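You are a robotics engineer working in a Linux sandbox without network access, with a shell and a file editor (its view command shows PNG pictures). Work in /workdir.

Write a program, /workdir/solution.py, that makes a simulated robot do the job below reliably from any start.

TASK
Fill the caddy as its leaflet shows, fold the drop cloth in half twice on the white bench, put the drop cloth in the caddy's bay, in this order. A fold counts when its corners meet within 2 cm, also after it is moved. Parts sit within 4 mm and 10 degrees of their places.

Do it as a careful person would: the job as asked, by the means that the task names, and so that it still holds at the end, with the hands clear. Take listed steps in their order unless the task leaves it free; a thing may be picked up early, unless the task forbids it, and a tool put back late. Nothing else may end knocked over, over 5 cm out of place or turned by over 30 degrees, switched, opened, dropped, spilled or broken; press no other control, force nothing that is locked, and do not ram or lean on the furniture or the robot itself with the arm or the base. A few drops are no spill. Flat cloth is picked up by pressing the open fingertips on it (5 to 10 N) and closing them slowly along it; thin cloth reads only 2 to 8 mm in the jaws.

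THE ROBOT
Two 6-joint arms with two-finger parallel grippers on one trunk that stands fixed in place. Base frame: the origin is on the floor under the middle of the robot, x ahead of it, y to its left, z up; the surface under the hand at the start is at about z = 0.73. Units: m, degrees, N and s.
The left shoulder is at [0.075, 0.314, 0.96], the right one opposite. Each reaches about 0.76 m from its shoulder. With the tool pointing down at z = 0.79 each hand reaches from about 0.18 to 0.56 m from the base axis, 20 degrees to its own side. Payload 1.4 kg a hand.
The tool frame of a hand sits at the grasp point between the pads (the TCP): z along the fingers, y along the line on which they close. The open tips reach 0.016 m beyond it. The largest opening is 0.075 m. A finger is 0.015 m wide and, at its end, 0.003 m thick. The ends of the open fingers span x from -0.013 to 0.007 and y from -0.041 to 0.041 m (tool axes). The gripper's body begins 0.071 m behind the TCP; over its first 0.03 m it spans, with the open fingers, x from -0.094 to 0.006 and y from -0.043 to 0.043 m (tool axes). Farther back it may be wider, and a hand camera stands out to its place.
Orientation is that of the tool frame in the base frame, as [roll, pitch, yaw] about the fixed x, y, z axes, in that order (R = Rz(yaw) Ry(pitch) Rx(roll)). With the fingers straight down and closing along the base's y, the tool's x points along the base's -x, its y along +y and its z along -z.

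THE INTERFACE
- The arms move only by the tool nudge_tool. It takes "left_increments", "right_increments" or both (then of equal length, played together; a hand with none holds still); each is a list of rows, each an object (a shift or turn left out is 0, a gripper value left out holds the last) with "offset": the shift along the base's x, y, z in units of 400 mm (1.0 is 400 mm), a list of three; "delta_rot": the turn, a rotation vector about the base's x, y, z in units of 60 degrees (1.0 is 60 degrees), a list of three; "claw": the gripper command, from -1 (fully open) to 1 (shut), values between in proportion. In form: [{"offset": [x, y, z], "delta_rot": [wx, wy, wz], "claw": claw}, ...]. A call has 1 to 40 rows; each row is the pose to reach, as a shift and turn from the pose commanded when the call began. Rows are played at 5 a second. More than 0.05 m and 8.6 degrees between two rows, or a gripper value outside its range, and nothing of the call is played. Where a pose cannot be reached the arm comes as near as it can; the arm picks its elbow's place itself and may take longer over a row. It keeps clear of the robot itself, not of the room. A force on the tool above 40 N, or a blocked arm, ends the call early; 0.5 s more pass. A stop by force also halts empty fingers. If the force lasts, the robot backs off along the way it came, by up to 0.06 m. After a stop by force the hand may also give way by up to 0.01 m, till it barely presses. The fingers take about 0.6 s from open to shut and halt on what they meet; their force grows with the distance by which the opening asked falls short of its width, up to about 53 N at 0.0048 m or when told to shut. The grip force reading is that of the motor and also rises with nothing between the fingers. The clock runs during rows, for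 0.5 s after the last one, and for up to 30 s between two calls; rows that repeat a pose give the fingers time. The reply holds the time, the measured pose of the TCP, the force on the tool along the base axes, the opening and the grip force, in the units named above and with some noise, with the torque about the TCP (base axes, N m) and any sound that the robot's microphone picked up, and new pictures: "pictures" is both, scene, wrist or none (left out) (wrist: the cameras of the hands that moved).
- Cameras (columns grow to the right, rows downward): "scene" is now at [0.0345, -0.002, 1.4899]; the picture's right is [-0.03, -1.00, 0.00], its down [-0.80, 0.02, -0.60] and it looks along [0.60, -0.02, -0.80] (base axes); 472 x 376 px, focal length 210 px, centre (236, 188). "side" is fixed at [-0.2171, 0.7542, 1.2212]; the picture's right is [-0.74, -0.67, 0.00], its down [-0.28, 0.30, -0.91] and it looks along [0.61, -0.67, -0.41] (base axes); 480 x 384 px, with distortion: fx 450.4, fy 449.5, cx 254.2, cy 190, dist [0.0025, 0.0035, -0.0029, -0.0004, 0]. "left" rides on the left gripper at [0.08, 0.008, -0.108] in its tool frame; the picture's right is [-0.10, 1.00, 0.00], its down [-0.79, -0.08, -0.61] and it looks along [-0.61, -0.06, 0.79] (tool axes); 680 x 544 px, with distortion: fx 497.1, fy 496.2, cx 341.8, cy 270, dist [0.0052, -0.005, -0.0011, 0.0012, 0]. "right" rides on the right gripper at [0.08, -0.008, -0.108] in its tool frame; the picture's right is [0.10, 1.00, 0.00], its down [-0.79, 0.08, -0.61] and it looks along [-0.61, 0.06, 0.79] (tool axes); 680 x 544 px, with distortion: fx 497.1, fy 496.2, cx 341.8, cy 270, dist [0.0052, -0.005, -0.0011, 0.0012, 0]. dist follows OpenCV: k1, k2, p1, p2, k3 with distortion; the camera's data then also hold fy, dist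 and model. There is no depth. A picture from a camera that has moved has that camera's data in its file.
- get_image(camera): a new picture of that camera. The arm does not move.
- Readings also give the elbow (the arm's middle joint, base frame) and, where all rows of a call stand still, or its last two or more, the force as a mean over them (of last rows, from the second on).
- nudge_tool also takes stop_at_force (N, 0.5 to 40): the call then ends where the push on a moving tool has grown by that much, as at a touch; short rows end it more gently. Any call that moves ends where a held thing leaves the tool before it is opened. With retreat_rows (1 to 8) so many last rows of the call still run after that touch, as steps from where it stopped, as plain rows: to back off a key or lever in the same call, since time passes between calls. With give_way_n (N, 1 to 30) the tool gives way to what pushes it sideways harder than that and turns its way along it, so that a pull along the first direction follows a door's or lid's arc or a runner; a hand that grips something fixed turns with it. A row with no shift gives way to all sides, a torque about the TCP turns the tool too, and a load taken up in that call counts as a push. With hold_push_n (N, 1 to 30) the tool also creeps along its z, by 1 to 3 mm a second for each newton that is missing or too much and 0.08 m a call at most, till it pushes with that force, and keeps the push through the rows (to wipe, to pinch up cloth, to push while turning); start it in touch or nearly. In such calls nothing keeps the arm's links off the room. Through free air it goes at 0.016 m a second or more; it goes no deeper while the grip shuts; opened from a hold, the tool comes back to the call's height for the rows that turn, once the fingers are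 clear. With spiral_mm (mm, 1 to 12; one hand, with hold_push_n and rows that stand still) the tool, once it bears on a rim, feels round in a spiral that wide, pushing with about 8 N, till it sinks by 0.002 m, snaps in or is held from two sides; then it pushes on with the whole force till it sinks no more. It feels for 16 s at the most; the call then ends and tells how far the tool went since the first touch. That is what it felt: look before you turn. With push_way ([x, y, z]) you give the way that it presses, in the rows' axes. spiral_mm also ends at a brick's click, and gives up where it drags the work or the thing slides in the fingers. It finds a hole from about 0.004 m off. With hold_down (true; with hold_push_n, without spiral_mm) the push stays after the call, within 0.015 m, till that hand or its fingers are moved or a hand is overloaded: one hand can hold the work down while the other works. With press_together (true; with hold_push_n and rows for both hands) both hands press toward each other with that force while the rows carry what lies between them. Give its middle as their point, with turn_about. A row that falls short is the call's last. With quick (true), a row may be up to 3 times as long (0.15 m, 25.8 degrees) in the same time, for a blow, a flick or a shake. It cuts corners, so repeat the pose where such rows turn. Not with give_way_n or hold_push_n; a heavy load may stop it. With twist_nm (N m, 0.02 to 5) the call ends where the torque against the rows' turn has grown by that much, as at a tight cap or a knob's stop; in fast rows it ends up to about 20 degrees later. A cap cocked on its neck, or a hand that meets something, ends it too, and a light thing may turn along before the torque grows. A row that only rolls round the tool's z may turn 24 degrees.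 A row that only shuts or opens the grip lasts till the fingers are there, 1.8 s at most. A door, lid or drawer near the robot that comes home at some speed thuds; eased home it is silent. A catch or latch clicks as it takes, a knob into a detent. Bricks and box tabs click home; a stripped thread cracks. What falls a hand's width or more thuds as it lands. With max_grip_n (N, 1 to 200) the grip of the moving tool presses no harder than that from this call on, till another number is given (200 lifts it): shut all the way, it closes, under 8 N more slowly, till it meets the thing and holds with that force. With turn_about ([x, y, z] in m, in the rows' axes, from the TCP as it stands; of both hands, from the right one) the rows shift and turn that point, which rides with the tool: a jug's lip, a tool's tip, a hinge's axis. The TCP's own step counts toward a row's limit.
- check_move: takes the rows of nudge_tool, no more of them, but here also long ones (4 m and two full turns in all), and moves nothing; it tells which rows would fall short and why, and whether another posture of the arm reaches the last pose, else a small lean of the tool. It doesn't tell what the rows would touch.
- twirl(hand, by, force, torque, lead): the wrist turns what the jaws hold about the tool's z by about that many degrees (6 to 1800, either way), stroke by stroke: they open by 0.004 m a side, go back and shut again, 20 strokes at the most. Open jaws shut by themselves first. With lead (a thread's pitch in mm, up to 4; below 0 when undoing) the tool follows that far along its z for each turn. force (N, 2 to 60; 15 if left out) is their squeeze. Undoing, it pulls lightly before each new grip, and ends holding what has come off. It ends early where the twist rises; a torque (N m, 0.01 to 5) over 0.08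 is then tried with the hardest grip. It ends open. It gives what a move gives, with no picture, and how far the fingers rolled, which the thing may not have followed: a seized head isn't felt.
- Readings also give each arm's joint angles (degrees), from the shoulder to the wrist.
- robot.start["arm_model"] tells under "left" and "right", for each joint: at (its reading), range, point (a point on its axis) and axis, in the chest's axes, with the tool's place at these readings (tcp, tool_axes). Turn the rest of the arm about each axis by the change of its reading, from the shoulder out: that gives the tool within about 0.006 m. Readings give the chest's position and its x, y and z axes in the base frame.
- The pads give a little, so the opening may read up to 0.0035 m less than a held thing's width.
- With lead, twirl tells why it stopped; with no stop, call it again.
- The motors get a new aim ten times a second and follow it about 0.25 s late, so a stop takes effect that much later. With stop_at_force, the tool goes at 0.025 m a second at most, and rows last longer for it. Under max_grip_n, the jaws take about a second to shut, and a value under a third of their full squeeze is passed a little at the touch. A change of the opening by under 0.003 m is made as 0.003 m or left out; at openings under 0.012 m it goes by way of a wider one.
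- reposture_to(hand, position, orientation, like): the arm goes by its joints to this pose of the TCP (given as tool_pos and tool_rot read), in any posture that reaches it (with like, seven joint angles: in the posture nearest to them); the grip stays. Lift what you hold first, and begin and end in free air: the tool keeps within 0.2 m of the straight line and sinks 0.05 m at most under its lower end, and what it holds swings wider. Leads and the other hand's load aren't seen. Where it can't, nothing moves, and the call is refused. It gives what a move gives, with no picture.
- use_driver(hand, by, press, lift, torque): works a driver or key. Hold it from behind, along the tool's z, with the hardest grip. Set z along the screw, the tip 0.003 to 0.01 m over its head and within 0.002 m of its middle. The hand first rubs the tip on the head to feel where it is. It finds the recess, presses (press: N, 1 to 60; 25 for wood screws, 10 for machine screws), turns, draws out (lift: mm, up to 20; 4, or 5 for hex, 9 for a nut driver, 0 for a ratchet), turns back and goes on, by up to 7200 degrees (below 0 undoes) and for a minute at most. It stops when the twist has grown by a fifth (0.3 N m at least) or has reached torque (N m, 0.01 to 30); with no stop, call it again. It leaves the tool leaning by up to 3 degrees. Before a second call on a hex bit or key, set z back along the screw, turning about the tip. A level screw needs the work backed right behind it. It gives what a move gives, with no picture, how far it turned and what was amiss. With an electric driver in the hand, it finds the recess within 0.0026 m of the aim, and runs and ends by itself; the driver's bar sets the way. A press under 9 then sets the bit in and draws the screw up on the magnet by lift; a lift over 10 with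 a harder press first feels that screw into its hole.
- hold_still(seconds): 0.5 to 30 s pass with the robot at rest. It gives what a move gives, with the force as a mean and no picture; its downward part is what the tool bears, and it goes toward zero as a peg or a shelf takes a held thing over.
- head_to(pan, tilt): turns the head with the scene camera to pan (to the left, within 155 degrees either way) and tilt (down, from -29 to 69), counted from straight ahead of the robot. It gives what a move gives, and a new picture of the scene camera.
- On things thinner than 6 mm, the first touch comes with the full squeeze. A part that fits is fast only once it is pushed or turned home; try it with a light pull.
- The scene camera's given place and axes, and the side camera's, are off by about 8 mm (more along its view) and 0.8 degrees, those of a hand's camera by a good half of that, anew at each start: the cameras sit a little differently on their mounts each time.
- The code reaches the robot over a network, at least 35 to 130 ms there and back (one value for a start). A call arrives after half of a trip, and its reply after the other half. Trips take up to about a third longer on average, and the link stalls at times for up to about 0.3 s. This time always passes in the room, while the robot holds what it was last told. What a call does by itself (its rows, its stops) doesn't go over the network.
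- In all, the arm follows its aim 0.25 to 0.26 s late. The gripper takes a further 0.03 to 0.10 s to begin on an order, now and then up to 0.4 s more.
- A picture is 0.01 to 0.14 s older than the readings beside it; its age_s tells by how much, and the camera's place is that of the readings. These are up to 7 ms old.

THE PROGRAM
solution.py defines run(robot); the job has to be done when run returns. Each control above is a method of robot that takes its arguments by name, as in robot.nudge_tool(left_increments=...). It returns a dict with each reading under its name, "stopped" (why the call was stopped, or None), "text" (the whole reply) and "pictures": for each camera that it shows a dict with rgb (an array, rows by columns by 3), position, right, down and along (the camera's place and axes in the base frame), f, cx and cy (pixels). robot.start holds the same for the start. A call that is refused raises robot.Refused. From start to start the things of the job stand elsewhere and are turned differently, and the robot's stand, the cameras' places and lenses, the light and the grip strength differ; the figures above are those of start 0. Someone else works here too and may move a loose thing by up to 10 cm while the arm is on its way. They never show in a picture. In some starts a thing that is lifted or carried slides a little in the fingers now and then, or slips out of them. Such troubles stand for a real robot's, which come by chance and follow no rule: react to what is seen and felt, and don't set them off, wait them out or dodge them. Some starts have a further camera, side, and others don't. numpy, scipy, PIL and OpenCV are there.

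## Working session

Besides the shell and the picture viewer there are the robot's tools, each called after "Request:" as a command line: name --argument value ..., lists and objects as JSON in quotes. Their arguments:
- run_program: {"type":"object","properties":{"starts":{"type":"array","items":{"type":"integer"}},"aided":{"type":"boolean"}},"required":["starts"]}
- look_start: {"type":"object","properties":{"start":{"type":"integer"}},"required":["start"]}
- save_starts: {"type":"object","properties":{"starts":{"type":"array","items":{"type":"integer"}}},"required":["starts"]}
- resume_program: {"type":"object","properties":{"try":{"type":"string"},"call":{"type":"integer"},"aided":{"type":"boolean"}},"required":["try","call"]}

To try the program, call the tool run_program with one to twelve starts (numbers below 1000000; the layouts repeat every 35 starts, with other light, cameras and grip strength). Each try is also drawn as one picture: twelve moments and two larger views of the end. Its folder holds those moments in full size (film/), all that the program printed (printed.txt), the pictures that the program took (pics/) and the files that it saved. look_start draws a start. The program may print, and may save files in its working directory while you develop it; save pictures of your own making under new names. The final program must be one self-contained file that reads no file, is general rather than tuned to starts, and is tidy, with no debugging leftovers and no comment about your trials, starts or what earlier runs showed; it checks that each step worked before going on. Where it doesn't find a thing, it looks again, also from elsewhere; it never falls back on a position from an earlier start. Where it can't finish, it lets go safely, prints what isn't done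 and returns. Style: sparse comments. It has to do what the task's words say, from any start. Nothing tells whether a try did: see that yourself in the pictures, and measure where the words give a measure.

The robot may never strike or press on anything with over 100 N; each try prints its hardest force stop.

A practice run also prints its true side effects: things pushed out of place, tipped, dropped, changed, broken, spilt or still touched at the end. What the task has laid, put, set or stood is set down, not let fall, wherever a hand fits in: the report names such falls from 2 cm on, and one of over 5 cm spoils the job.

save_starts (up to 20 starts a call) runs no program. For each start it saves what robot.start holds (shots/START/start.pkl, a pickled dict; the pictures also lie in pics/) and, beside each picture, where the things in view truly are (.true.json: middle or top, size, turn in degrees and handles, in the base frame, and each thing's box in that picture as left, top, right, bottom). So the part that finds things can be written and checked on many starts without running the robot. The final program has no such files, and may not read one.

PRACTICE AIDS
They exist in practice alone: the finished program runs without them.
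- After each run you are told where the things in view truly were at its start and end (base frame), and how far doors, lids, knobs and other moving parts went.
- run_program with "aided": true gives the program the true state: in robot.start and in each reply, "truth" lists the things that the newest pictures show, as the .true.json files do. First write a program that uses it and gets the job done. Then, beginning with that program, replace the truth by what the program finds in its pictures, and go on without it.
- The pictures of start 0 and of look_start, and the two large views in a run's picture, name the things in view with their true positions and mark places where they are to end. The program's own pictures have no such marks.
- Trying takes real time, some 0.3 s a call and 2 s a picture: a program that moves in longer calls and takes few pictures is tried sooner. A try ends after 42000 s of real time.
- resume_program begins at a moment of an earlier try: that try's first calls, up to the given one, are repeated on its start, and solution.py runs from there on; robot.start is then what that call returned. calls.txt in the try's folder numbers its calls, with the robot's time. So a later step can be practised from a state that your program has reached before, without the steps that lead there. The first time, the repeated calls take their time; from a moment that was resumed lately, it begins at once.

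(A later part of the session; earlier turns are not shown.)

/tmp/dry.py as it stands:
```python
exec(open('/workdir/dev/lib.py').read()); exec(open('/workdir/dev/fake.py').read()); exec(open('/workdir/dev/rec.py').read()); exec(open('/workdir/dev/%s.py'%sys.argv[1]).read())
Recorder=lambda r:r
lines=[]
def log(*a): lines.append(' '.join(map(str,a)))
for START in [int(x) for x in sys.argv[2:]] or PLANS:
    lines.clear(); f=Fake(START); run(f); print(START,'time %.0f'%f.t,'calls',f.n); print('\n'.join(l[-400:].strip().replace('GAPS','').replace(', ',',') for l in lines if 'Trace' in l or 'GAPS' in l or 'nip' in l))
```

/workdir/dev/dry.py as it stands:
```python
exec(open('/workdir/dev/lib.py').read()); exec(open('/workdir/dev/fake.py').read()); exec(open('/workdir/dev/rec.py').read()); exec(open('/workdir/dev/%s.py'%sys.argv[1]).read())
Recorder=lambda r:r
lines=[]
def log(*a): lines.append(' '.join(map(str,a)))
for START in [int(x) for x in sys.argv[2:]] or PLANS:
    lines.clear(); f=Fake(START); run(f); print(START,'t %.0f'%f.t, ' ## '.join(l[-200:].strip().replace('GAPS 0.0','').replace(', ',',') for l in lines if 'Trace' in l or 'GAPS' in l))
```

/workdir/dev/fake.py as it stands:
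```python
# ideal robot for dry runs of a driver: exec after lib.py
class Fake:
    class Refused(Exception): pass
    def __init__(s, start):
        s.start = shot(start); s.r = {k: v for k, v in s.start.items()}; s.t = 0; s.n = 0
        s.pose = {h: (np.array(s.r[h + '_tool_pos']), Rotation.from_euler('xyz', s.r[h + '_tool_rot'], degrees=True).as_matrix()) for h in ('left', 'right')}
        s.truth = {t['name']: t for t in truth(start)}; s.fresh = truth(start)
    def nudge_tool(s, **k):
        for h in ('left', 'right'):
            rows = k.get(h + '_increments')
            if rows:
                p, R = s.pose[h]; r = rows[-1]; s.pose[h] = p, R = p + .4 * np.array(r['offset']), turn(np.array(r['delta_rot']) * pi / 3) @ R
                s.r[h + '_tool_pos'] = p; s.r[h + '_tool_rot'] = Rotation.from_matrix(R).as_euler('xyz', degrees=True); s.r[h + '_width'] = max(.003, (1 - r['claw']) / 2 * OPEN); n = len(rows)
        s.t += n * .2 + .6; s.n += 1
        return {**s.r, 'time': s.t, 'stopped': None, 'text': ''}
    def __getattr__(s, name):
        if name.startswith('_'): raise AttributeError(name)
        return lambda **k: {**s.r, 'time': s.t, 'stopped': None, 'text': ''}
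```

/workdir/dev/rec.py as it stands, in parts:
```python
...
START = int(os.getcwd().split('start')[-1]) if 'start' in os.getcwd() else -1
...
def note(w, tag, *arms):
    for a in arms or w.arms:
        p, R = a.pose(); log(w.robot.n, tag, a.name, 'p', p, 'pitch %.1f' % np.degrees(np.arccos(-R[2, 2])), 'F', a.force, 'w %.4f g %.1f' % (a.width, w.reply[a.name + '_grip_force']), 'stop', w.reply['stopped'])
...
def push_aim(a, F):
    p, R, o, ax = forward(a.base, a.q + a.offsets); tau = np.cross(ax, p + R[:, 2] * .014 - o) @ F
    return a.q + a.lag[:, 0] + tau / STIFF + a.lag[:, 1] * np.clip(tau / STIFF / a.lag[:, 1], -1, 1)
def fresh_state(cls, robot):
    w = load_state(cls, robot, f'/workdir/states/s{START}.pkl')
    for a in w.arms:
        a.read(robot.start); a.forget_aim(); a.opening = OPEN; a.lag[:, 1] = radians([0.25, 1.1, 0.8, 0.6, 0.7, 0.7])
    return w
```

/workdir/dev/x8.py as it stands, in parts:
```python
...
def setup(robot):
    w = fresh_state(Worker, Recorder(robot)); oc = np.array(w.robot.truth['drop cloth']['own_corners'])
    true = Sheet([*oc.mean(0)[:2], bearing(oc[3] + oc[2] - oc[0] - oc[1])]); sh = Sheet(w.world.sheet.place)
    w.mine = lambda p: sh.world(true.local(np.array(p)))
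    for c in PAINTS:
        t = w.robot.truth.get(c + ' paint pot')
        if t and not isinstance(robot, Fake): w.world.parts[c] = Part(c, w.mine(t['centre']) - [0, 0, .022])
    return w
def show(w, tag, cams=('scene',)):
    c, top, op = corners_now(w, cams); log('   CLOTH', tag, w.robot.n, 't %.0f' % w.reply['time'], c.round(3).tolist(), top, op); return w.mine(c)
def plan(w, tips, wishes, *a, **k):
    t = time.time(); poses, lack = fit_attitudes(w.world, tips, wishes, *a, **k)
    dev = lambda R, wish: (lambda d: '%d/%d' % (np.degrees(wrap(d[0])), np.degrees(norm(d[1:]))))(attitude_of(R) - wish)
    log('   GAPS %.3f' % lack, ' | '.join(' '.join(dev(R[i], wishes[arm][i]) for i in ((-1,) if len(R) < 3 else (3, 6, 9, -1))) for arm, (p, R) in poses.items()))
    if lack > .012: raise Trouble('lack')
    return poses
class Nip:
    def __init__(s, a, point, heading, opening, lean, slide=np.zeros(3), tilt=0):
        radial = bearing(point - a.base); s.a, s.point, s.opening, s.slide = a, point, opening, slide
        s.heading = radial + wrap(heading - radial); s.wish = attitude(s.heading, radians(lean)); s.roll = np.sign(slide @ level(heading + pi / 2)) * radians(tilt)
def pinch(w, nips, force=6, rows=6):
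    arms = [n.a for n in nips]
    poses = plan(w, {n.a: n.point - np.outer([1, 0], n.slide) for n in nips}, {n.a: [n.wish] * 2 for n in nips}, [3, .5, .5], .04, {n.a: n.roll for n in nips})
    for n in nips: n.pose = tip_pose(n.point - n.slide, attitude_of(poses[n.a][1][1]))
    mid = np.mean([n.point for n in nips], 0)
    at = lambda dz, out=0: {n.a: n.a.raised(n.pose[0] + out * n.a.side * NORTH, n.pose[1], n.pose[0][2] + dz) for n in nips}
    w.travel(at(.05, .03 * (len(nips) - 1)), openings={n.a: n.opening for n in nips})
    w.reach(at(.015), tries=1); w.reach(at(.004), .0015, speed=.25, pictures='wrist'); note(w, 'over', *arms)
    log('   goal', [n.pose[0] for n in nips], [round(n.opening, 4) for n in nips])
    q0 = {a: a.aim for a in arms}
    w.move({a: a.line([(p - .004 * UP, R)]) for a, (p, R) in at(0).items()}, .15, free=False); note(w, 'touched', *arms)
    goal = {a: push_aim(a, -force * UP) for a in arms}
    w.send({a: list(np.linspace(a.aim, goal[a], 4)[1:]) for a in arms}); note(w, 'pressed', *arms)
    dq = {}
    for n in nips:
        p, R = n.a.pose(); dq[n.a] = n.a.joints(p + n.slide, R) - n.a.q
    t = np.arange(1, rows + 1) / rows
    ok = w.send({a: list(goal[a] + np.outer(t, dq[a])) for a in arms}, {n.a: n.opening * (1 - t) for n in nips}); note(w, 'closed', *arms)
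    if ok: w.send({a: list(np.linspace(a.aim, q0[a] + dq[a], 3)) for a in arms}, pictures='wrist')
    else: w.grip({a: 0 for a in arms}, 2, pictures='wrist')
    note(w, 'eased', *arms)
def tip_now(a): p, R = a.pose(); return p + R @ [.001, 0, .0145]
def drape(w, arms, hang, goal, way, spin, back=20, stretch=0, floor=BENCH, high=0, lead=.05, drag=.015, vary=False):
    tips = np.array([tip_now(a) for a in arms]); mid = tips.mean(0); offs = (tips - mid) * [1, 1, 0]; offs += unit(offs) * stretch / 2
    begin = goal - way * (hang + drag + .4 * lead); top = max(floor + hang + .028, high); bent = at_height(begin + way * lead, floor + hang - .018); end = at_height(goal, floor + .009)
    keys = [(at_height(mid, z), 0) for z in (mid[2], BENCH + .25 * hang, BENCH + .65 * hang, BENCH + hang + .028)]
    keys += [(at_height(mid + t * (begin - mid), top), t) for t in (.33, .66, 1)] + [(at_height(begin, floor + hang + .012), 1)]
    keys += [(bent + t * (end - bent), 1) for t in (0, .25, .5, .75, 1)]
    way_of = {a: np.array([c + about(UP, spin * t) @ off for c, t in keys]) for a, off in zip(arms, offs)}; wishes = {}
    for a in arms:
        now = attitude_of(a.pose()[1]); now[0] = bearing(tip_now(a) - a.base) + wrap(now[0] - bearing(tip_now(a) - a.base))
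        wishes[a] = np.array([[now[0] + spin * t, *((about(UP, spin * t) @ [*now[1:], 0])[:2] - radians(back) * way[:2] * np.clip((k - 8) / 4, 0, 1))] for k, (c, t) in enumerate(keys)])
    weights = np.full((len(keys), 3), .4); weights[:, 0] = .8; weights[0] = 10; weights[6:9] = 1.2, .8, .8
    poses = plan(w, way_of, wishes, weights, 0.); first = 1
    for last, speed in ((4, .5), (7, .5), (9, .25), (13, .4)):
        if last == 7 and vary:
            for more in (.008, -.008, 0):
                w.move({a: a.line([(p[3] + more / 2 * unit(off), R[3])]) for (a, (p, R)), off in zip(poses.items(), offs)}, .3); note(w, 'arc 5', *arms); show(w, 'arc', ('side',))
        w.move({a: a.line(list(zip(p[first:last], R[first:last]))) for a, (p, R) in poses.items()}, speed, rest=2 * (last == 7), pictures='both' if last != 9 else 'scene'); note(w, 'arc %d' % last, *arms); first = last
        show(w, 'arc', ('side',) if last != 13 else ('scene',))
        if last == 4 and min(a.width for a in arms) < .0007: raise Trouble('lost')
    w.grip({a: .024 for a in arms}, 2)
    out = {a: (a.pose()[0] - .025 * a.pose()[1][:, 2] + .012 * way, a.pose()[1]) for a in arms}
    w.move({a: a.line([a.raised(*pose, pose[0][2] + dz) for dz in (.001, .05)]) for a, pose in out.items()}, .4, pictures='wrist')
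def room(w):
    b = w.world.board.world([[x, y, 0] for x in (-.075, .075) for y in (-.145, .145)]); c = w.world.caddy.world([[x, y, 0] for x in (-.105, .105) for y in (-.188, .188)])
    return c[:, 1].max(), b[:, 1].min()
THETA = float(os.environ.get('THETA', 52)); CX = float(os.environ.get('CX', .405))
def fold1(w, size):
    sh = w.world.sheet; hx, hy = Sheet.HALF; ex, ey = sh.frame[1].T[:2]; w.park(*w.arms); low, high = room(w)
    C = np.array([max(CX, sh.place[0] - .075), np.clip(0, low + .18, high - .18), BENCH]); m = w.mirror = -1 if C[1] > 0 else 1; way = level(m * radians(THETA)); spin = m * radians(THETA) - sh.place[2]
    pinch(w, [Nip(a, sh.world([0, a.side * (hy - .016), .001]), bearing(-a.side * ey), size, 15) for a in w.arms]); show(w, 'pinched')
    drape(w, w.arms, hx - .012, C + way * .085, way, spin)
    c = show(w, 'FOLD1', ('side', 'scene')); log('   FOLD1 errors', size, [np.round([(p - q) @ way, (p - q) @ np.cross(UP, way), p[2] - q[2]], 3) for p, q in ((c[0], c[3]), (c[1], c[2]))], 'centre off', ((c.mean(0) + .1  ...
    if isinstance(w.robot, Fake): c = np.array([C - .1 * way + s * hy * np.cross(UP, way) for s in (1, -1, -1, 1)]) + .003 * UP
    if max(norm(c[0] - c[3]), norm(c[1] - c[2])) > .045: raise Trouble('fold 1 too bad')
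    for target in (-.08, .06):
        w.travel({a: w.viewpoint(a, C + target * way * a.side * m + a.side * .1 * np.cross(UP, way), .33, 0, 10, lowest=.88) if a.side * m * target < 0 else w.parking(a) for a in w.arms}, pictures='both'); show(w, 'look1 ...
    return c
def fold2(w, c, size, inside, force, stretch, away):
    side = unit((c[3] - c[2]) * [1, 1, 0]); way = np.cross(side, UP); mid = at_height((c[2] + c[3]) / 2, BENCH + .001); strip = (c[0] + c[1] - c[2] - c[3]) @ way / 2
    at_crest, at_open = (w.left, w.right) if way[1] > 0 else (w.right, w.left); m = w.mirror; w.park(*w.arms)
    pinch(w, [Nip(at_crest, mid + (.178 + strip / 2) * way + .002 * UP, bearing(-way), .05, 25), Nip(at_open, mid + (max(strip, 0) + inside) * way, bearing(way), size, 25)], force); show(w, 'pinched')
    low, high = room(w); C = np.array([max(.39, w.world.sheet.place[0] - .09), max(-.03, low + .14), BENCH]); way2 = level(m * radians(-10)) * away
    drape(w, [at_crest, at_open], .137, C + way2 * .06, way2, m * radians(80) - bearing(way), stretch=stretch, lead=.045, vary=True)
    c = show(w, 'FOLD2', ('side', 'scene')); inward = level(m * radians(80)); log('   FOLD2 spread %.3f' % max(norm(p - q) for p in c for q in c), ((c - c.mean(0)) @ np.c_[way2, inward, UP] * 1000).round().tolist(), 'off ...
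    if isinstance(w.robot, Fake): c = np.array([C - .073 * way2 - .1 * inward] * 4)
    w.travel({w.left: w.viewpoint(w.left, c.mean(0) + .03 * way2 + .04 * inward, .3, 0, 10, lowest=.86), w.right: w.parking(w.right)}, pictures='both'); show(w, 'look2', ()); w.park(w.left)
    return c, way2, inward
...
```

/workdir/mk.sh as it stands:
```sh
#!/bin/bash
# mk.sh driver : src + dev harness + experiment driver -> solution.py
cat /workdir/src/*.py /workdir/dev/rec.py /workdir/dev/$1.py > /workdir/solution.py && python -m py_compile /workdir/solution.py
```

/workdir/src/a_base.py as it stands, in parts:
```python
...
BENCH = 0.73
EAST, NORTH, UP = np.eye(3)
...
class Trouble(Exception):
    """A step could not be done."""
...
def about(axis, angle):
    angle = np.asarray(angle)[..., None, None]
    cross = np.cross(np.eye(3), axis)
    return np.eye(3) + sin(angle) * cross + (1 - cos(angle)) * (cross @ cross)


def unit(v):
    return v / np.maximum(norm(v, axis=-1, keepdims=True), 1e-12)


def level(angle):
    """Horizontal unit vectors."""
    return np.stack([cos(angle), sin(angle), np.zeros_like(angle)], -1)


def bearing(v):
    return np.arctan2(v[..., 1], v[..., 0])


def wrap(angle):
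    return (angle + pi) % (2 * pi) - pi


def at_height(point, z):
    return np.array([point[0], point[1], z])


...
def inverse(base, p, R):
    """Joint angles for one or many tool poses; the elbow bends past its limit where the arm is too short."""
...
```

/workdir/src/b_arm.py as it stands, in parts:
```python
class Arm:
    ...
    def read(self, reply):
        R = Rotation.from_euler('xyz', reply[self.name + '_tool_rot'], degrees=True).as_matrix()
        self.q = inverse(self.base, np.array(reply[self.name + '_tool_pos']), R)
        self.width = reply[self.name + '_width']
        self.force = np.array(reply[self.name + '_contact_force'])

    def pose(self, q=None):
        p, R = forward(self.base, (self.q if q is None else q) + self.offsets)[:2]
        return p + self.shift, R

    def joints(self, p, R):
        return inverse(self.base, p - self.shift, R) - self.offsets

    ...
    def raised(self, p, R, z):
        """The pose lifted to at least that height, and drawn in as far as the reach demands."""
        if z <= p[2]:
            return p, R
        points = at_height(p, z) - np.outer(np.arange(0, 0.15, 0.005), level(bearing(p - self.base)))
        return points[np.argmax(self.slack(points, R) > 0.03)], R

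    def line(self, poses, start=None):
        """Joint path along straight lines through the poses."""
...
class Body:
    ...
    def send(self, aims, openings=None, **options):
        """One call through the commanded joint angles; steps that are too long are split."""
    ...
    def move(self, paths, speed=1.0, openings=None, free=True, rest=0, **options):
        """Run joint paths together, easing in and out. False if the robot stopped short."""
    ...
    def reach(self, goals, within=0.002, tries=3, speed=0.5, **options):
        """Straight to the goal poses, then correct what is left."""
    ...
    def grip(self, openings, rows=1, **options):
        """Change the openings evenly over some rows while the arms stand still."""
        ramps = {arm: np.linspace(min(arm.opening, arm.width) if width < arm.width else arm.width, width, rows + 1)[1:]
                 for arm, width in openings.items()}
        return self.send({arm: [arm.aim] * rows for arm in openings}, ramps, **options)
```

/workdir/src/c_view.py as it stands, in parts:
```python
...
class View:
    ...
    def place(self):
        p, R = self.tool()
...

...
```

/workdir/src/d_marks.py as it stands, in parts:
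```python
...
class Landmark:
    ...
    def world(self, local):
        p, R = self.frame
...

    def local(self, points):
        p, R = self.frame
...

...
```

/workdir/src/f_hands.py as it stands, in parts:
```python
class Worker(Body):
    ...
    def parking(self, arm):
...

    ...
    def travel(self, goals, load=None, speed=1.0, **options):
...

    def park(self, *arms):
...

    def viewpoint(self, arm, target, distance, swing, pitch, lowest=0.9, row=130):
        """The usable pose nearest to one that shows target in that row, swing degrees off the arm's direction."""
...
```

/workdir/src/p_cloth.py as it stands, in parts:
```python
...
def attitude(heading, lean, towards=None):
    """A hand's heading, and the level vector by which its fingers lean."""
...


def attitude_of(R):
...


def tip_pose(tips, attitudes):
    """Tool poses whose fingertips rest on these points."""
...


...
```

```bash
cd /workdir && python - <<'EOF'
s=open('dev/x8.py').read()
a=s.index('class Nip:');b=s.index('def tip_now')
s=s[:a]+'''class Nip:
    def __init__(s, a, point, heading, opening, lean, inward=None, tilt=0):
        radial = bearing(point - a.base); s.a, s.point, s.opening, s.slide, s.roll = a, point, opening, np.zeros(3), 0
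        s.heading = radial + wrap(heading - radial); s.wish = attitude(s.heading, radians(lean))
        if inward is not None:
            t = radians(tilt); s.slide = opening / 2 * (inward * (2 - cos(t)) - UP * sin(t)); s.roll = np.sign(inward @ level(heading + pi / 2)) * sin(t); s.wish[1:] += t * inward[:2]
def pinch(w, nips, force=6, rows=6, least=0):
    arms = [n.a for n in nips]
    poses = plan(w, {n.a: n.point - np.outer([1, 0], n.slide) for n in nips}, {n.a: [n.wish] * 2 for n in nips}, [3, .5, .5], .04, {n.a: n.roll for n in nips})
    for n in nips: n.pose = tip_pose(n.point - n.slide, attitude_of(poses[n.a][1][1]))
    at = lambda dz, out=0: {n.a: n.a.raised(n.pose[0] + out * n.a.side * NORTH, n.pose[1], n.pose[0][2] + dz) for n in nips}
    if max(norm(a.pose()[0] - p) for a, (p, R) in at(0).items()) > .07: w.travel(at(.05, .03 * (len(nips) - 1)), openings={n.a: n.opening for n in nips})
    w.reach(at(.015), tries=1, openings={n.a: n.opening for n in nips}); w.reach(at(.006), .0015, speed=.25, pictures='wrist'); note(w, 'over', *arms)
    log('   goal', [n.pose[0] for n in nips], [round(n.opening, 4) for n in nips])
    q0 = {a: a.aim - a.q for a in arms}
    w.move({a: a.line([(p - .004 * UP, R)]) for a, (p, R) in at(0).items()}, .15, free=False); note(w, 'touched', *arms)
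    for attempt in range(3):
        goal = {a: push_aim(a, -force * UP) for a in arms}; left = {n.a: min(1, n.a.width / n.opening) for n in nips}
        w.send({a: list(np.linspace(a.aim, goal[a], 4)[1:]) for a in arms}, {a: min(a.width, n.opening) for a, n in zip(arms, nips)}); note(w, 'pressed', *arms)
        dq = {n.a: n.a.joints(n.a.pose()[0] + n.slide * left[n.a], n.a.pose()[1]) - n.a.q for n in nips}; k = max(2, round(rows * max(left.values()))); t = np.arange(1, k + 1) / k
        ok = w.send({a: list(goal[a] + np.outer(t, dq[a])) for a in arms}, {n.a: n.opening * left[n.a] * (1 - t) for n in nips}); note(w, 'closed', *arms)
        if ok: break
    if arms[-1].width < least:
        show(w, 'thin', (arms[-1].name,)); w.send({a: [a.aim] * rows for a in arms}, {n.a: n.opening * np.arange(1, rows + 1) / rows for n in nips}); w.send({a: list(np.linspace(a.aim, a.q + a.lag[:, 0], 3)) for a in arms})
        w.move({a: a.line([at(.02)[a]]) for a in arms}, .4, pictures='wrist'); show(w, 'undone'); return False
    if ok: w.send({a: list(np.linspace(a.aim, a.q + a.lag[:, 0], 3)) for a in arms}, pictures='wrist')
    note(w, 'eased', *arms); return True
'''+s[b:]
s=s.replace("def fold1(w, size):","def fold1(w, size, drag):").replace("drape(w, w.arms, hx - .012, C + way * .085, way, spin)","drape(w, w.arms, hx - .014, C + way * .085, way, spin, lead=.04, drag=drag)")
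s=s.replace("begin = goal - way * (hang + drag + .4 * lead)","begin = goal - way * (hang + drag + .5 * lead)").replace("floor + hang + .028, high","floor + hang + .024, high").replace("BENCH + hang + .028","BENCH + hang + .024")
a=s.index('def fold2');
s=s[:a]+'''def fold2(w, c, size, inside, force, drag):
    side = unit((c[3] - c[2]) * [1, 1, 0]); way = np.cross(side, UP); mid = at_height((c[2] + c[3]) / 2, BENCH + .001); strip = (c[0] + c[1] - c[2] - c[3]) @ way / 2
    at_crest, at_open = (w.left, w.right) if way[1] > 0 else (w.right, w.left); m = w.mirror; w.park(*w.arms)
    for more in (0, .006, .012):
        if pinch(w, [Nip(at_crest, mid + (.176 + strip / 2) * way + .002 * UP, bearing(-way), .044, 25), Nip(at_open, mid + (max(strip, 0) + inside + more) * way, bearing(way), size, 25)], force + 600 * more, least=.0029 * (more < .01)): break
    show(w, 'pinched')
    low, high = room(w); C = np.array([max(.40, w.world.sheet.place[0] - .08), max(-.03, low + .15), BENCH]); way2 = level(m * radians(-10))
    drape(w, [at_crest, at_open], .134, C + way2 * .06, way2, m * radians(80) - bearing(way), lead=.04, drag=drag)
    c = show(w, 'FOLD2', ('side', 'scene')); inward = level(m * radians(80)); log('   FOLD2 spread %.3f' % max(norm(p - q) for p in c for q in c), ((c - c.mean(0)) @ np.c_[way2, inward, UP] * 1000).round().astype(int).tolist(), 'off', ((c.mean(0) - C) @ np.c_[way2, inward]).round(3))
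    if isinstance(w.robot, Fake): c = np.array([C - .073 * way2 - .1 * inward] * 4)
    w.travel({w.left: w.viewpoint(w.left, c.mean(0) + .07 * way2 + .1 * inward, .33, 0, 10, lowest=.86), w.right: w.parking(w.right)}, pictures='both'); show(w, 'look2', ()); w.park(w.left)
    return c, way2, inward
def carry(w, c, along, inward, inside, force, tilt):
    if max(norm(p - q) for p in c for q in c) > .05: raise Trouble('fold 2 too bad')
    a = w.right; cad = w.world.caddy; u = unit(.147 * along + .199 * inward); corner = at_height(c.mean(0), BENCH + .0005); corner += u * ((c - corner) @ u).min()
    w.travel({a: w.viewpoint(a, corner + .03 * along + .04 * inward, .28, 0, 0, lowest=.84)}, pictures='wrist'); show(w, 'packet')
    bay = cad.world([0, .055, 0]); best = []; hang = .247 - .035; r0, r1 = bearing(corner - a.base), bearing(bay - a.base)
    for flip in (1, -1):
        laid = inward if flip > 0 else inward - 2 * (inward @ u) * u
        for k in (0, 1):
            for s in (1, -1):
                spin = cad.place[2] + pi / 2 + k * pi - bearing(laid); way = -flip * about(UP, spin) @ u
                h0 = r0 + wrap(bearing(u) + s * pi / 2 - r0); h1 = r1 + wrap(h0 + spin - r1)
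                best.append((max(abs(h0 - r0), abs(h1 - r1)) + .1 * abs(h1 - h0) + 8 * max(0, norm((bay + .08 * way - a.base)[:2]) - .55) + 8 * max(0, norm((bay - .13 * way - a.base)[:2]) - .5), way, h0, h1))
    _, way, h0, h1 = min(best, key=lambda b: b[0])
    for attempt in range(2):
        n = Nip(a, corner + inside * u, h0, inside + .012, 0, u, tilt); pinch(w, [n], force, 7); show(w, 'pinched'); p, R = a.pose()
        w.move({a: a.line([(p + .04 * UP, R)])}, .4, pictures='wrist'); note(w, 'lifted', a); c = show(w, 'lifted'); log('   HELD', (inside, force, tilt), (1000 * (c[:, 2] - BENCH)).round())
        if attempt or c[:, 2].min() > BENCH + .008 or isinstance(w.robot, Fake): break
        w.move({a: a.line([(p + .008 * UP - .02 * u, R)])}, .3); w.grip({a: .04}, 3); w.move({a: a.line([(p + .012 * UP - .045 * u, R), (p + .04 * UP - .045 * u, R)])}, .3, pictures='wrist'); c = show(w, 'back')
        log('   BACK', ((c - corner) @ np.c_[u, np.cross(UP, u), UP] * 1000).round().astype(int).tolist()); corner = at_height(c[c[:, 2].argmin()], BENCH + .0005); inside, force, tilt = .06, 10, 10
    drape(w, [a], hang, bay + way * .085, way, h1 - h0, 15, floor=BENCH + .008, high=BENCH + hang + .06, lead=.02, drag=-.005)
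    c = show(w, 'BAY', ('side', 'scene')); log('   BAY spread %.3f' % max(norm(p - q) for p in c for q in c), (1000 * (cad.local(c) - [0, .055, 0])).round().astype(int).tolist())
    w.travel({a: w.viewpoint(a, bay, .36, 0, 0, lowest=.88)}, pictures='wrist'); show(w, 'end')
PLANS = {1: ((.042, .03), (.044, .018, 10, .045), (.058, 6, 5)), 2: ((.042, .02), (.044, .018, 10, .035), (.058, 6, 10)),
         3: ((.042, .03), (.04, .018, 10, .055), (.058, 6, 20)), 5: ((.042, .03), (.044, .022, 8, .045), (.045, 6, 10)),
         6: ((.038, .02), (.04, .016, 10, .045), (.058, 10, 7)), 7: ((.042, .04), (.044, .018, 10, .03), (.058, 3, 10)),
         9: ((.042, .03), (.038, .022, 10, .045), (.05, 6, 30)), 12: ((.042, .04), (.044, .014, 12, .055), (.06, 10, 14)),
         13: ((.042, .02), (.044, .018, 7, .045), (.05, 6, 6)), 16: ((.042, .03), (.048, .018, 10, .035), (.06, 4, 3))}
def run(robot):
    w = setup(robot); t0 = time.time(); w.robot.head_to(pan=0, tilt=60); P = PLANS[START]
    try: carry(w, *fold2(w, fold1(w, *P[0]), *P[1]), *P[2])
    except Exception: log(traceback.format_exc()); print('ERR')
    log('real %.0f' % (time.time() - t0))
'''
open('dev/x9.py','w').write(s)
EOF
export OMP_NUM_THREADS=1; time python dev/dry.py x9 | sed 's/^\([0-9]* t [0-9]*\) [^#]*## [^#]*## [^#]*##/\1/'
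```

```text
ERR
1 t 70 15 -1/3 -1/0 -4/4 -10/6 | 0/0 0/0 0/0 0/0 ## Traceback (most recent call last):
  File "<string>",line 124,in run
  File "<string>",line 90,in fold2
  File "<string>",line 57,in drape
  File "<string>",line 16,in plan
Trouble: lack
ERR
2 t 68 14 -1/6 0/3 0/4 -4/12 | 0/0 0/0 0/0 0/0 ## Traceback (most recent call last):
  File "<string>",line 124,in run
  File "<string>",line 90,in fold2
  File "<string>",line 57,in drape
  File "<string>",line 16,in plan
Trouble: lack
ERR
3 t 69 17 0/8 0/1 0/2 -35/9 | 0/1 0/0 0/0 0/0 ## Traceback (most recent call last):
  File "<string>",line 124,in run
  File "<string>",line 90,in fold2
  File "<string>",line 57,in drape
  File "<string>",line 16,in plan
Trouble: lack
5 t 134 11 1/4 0/2 1/4 4/8 | 0/0 0/0 0/0 0/0 ## 00 0/0 ## 00 -3/15 14/19 7/11 2/7
ERR
6 t 69 15 -2/5 -1/1 -3/0 -21/14 | 0/1 0/0 0/0 0/0 ## Traceback (most recent call last):
  File "<string>",line 124,in run
  File "<string>",line 90,in fold2
  File "<string>",line 57,in drape
  File "<string>",line 16,in plan
Trouble: lack
ERR
7 t 70 15 0/2 0/2 -2/6 -10/13 | 0/1 0/0 0/0 0/0 ## Traceback (most recent call last):
  File "<string>",line 124,in run
  File "<string>",line 90,in fold2
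  File "<string>",line 57,in drape
  File "<string>",line 16,in plan
Trouble: lack
ERR
9 t 69 17 -2/8 0/3 0/3 -1/15 | 0/1 0/0 0/0 0/0 ## Traceback (most recent call last):
  File "<string>",line 124,in run
  File "<string>",line 90,in fold2
  File "<string>",line 57,in drape
  File "<string>",line 16,in plan
Trouble: lack
ERR
12 t 68 19 -1/3 0/2 -2/5 -6/11 | 0/1 0/0 0/0 0/0 ## Traceback (most recent call last):
  File "<string>",line 124,in run
  File "<string>",line 90,in fold2
  File "<string>",line 57,in drape
  File "<string>",line 16,in plan
Trouble: lack
13 t 133 09 2/6 1/5 3/8 11/15 | 0/1 0/1 1/3 4/7 ## 00 0/6 ## 00 -9/15 -11/22 -5/11 -2/7
ERR
16 t 67 14 0/2 0/1 -3/5 -10/4 | 0/1 0/0 0/0 0/0 ## Traceback (most recent call last):
  File "<string>",line 124,in run
  File "<string>",line 90,in fold2
  File "<string>",line 57,in drape
  File "<string>",line 16,in plan
Trouble: lack
real	1m13.919s
user	1m11.802s
sys	0m0.494s
```

```bash
cd /workdir && python - <<'EOF'
s=open('dev/fake.py').read()
s=s.replace("s.r[h + '_tool_pos'] = p;","s.r[h + '_tool_pos'] = p + UP * max(0, s.floor(h, p, R));")
s=s.replace("    def nudge_tool","    def floor(s, h, p, R):\n        a = getattr(s, 'arms', {}).get(h)\n        if a is None: return 0\n        p, R = a.pose(inverse(a.base, p, R)); return BENCH + .001 - (p + R @ [0, 0, .0145])[2]\n    def nudge_tool")
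open('dev/fake.py','w').write(s)
s=open('dev/rec.py').read()
s=s.replace("radians([0.25, 1.1, 0.8, 0.6, 0.7, 0.7])\n    return w","radians([0.25, 1.1, 0.8, 0.6, 0.7, 0.7])\n    if type(robot).__name__ == 'Fake': robot.arms = {a.name: a for a in w.arms}\n    return w")
open('dev/rec.py','w').write(s)
EOF
export OMP_NUM_THREADS=1; time python dev/dry.py x9 | sed 's/^\([0-9]* t [0-9]*\) [^#]*## [^#]*## /\1 /' | cut -c1-200
```

```text
1 t 132 00 0/0 | 0/0 ## 00 -1/3 -1/0 -4/4 -11/6 | 0/0 0/0 0/0 0/0 ## 00 0/0 ## 00 0/4 0/8 0/3 0/2
2 t 130 00 0/0 | 0/0 ## 00 -1/7 0/3 -1/4 -3/10 | 0/0 0/0 0/0 0/0 ## 00 0/0 ## 01 -2/3 -8/17 -8/12 -15/20
3 t 133 00 0/0 | 0/0 ## 03 -1/8 0/1 -1/3 -35/10 | 0/0 0/0 0/0 0/0 ## 00 0/0 ## 00 0/0 0/0 0/0 0/0
5 t 133 00 0/0 | 0/0 ## 00 1/4 0/2 1/4 4/8 | 0/0 0/0 0/0 0/0 ## 00 0/0 ## 00 -3/15 14/19 7/11 2/7
6 t 131 00 0/1 | 0/0 ## 02 -1/5 -1/2 -5/5 -21/12 | 0/0 0/0 0/0 0/0 ## 00 0/0 ## 00 -3/3 -20/28 -10/14 -3/4
7 t 131 00 0/0 | 0/0 ## 00 0/2 0/2 -1/4 -3/7 | 0/0 0/0 0/0 0/0 ## 00 0/0 ## 00 0/1 0/3 -1/2 -3/4
9 t 130 00 0/0 | 0/0 ## 00 -1/8 0/3 0/3 0/14 | 0/0 0/0 0/0 0/0 ## 02 0/3 ## 00 0/0 0/1 0/5 -2/12
12 t 131 00 0/0 | 0/0 ## 00 0/3 0/2 -1/4 -3/7 | 0/0 0/0 0/0 0/0 ## 00 0/0 ## 00 0/3 -1/8 -3/8 -14/25
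13 t 133 00 0/0 | 0/0 ## 00 2/6 1/5 3/8 9/14 | 0/0 0/1 1/3 4/7 ## 00 0/6 ## 00 -9/15 -11/22 -5/11 -2/7
16 t 130 00 0/0 | 0/0 ## 01 0/2 0/0 -4/5 -11/4 | 0/0 0/0 0/0 0/0 ## 00 0/0 ## 00 -1/5 -1/9 -1/3 -2/5
real	1m42.426s
user	1m40.825s
sys	0m0.585s
```

```bash
cd /workdir && ./mk.sh x9
cat > dev/res.sh <<'EOF'
#!/bin/bash
for d in $(ls -d /workdir/runs/$1_start* | sort -t t -k4 -n); do echo "== ${d##*start} $(grep -E ' closed ' $d/log.txt | awk '{for(i=1;i<=NF;i++) if($i=="w") printf "%s%s ", substr($3,1,1), $(i+1)*1000}')"; grep -E "errors|spread|HELD|BACK|Trouble:|Error" $d/log.txt | sed 's/array//g; s/, /,/g; s/  */ /g; s/0\.0/.0/g' | cut -c1-150; done
EOF
chmod +x dev/res.sh
```

```text
(no output)
```

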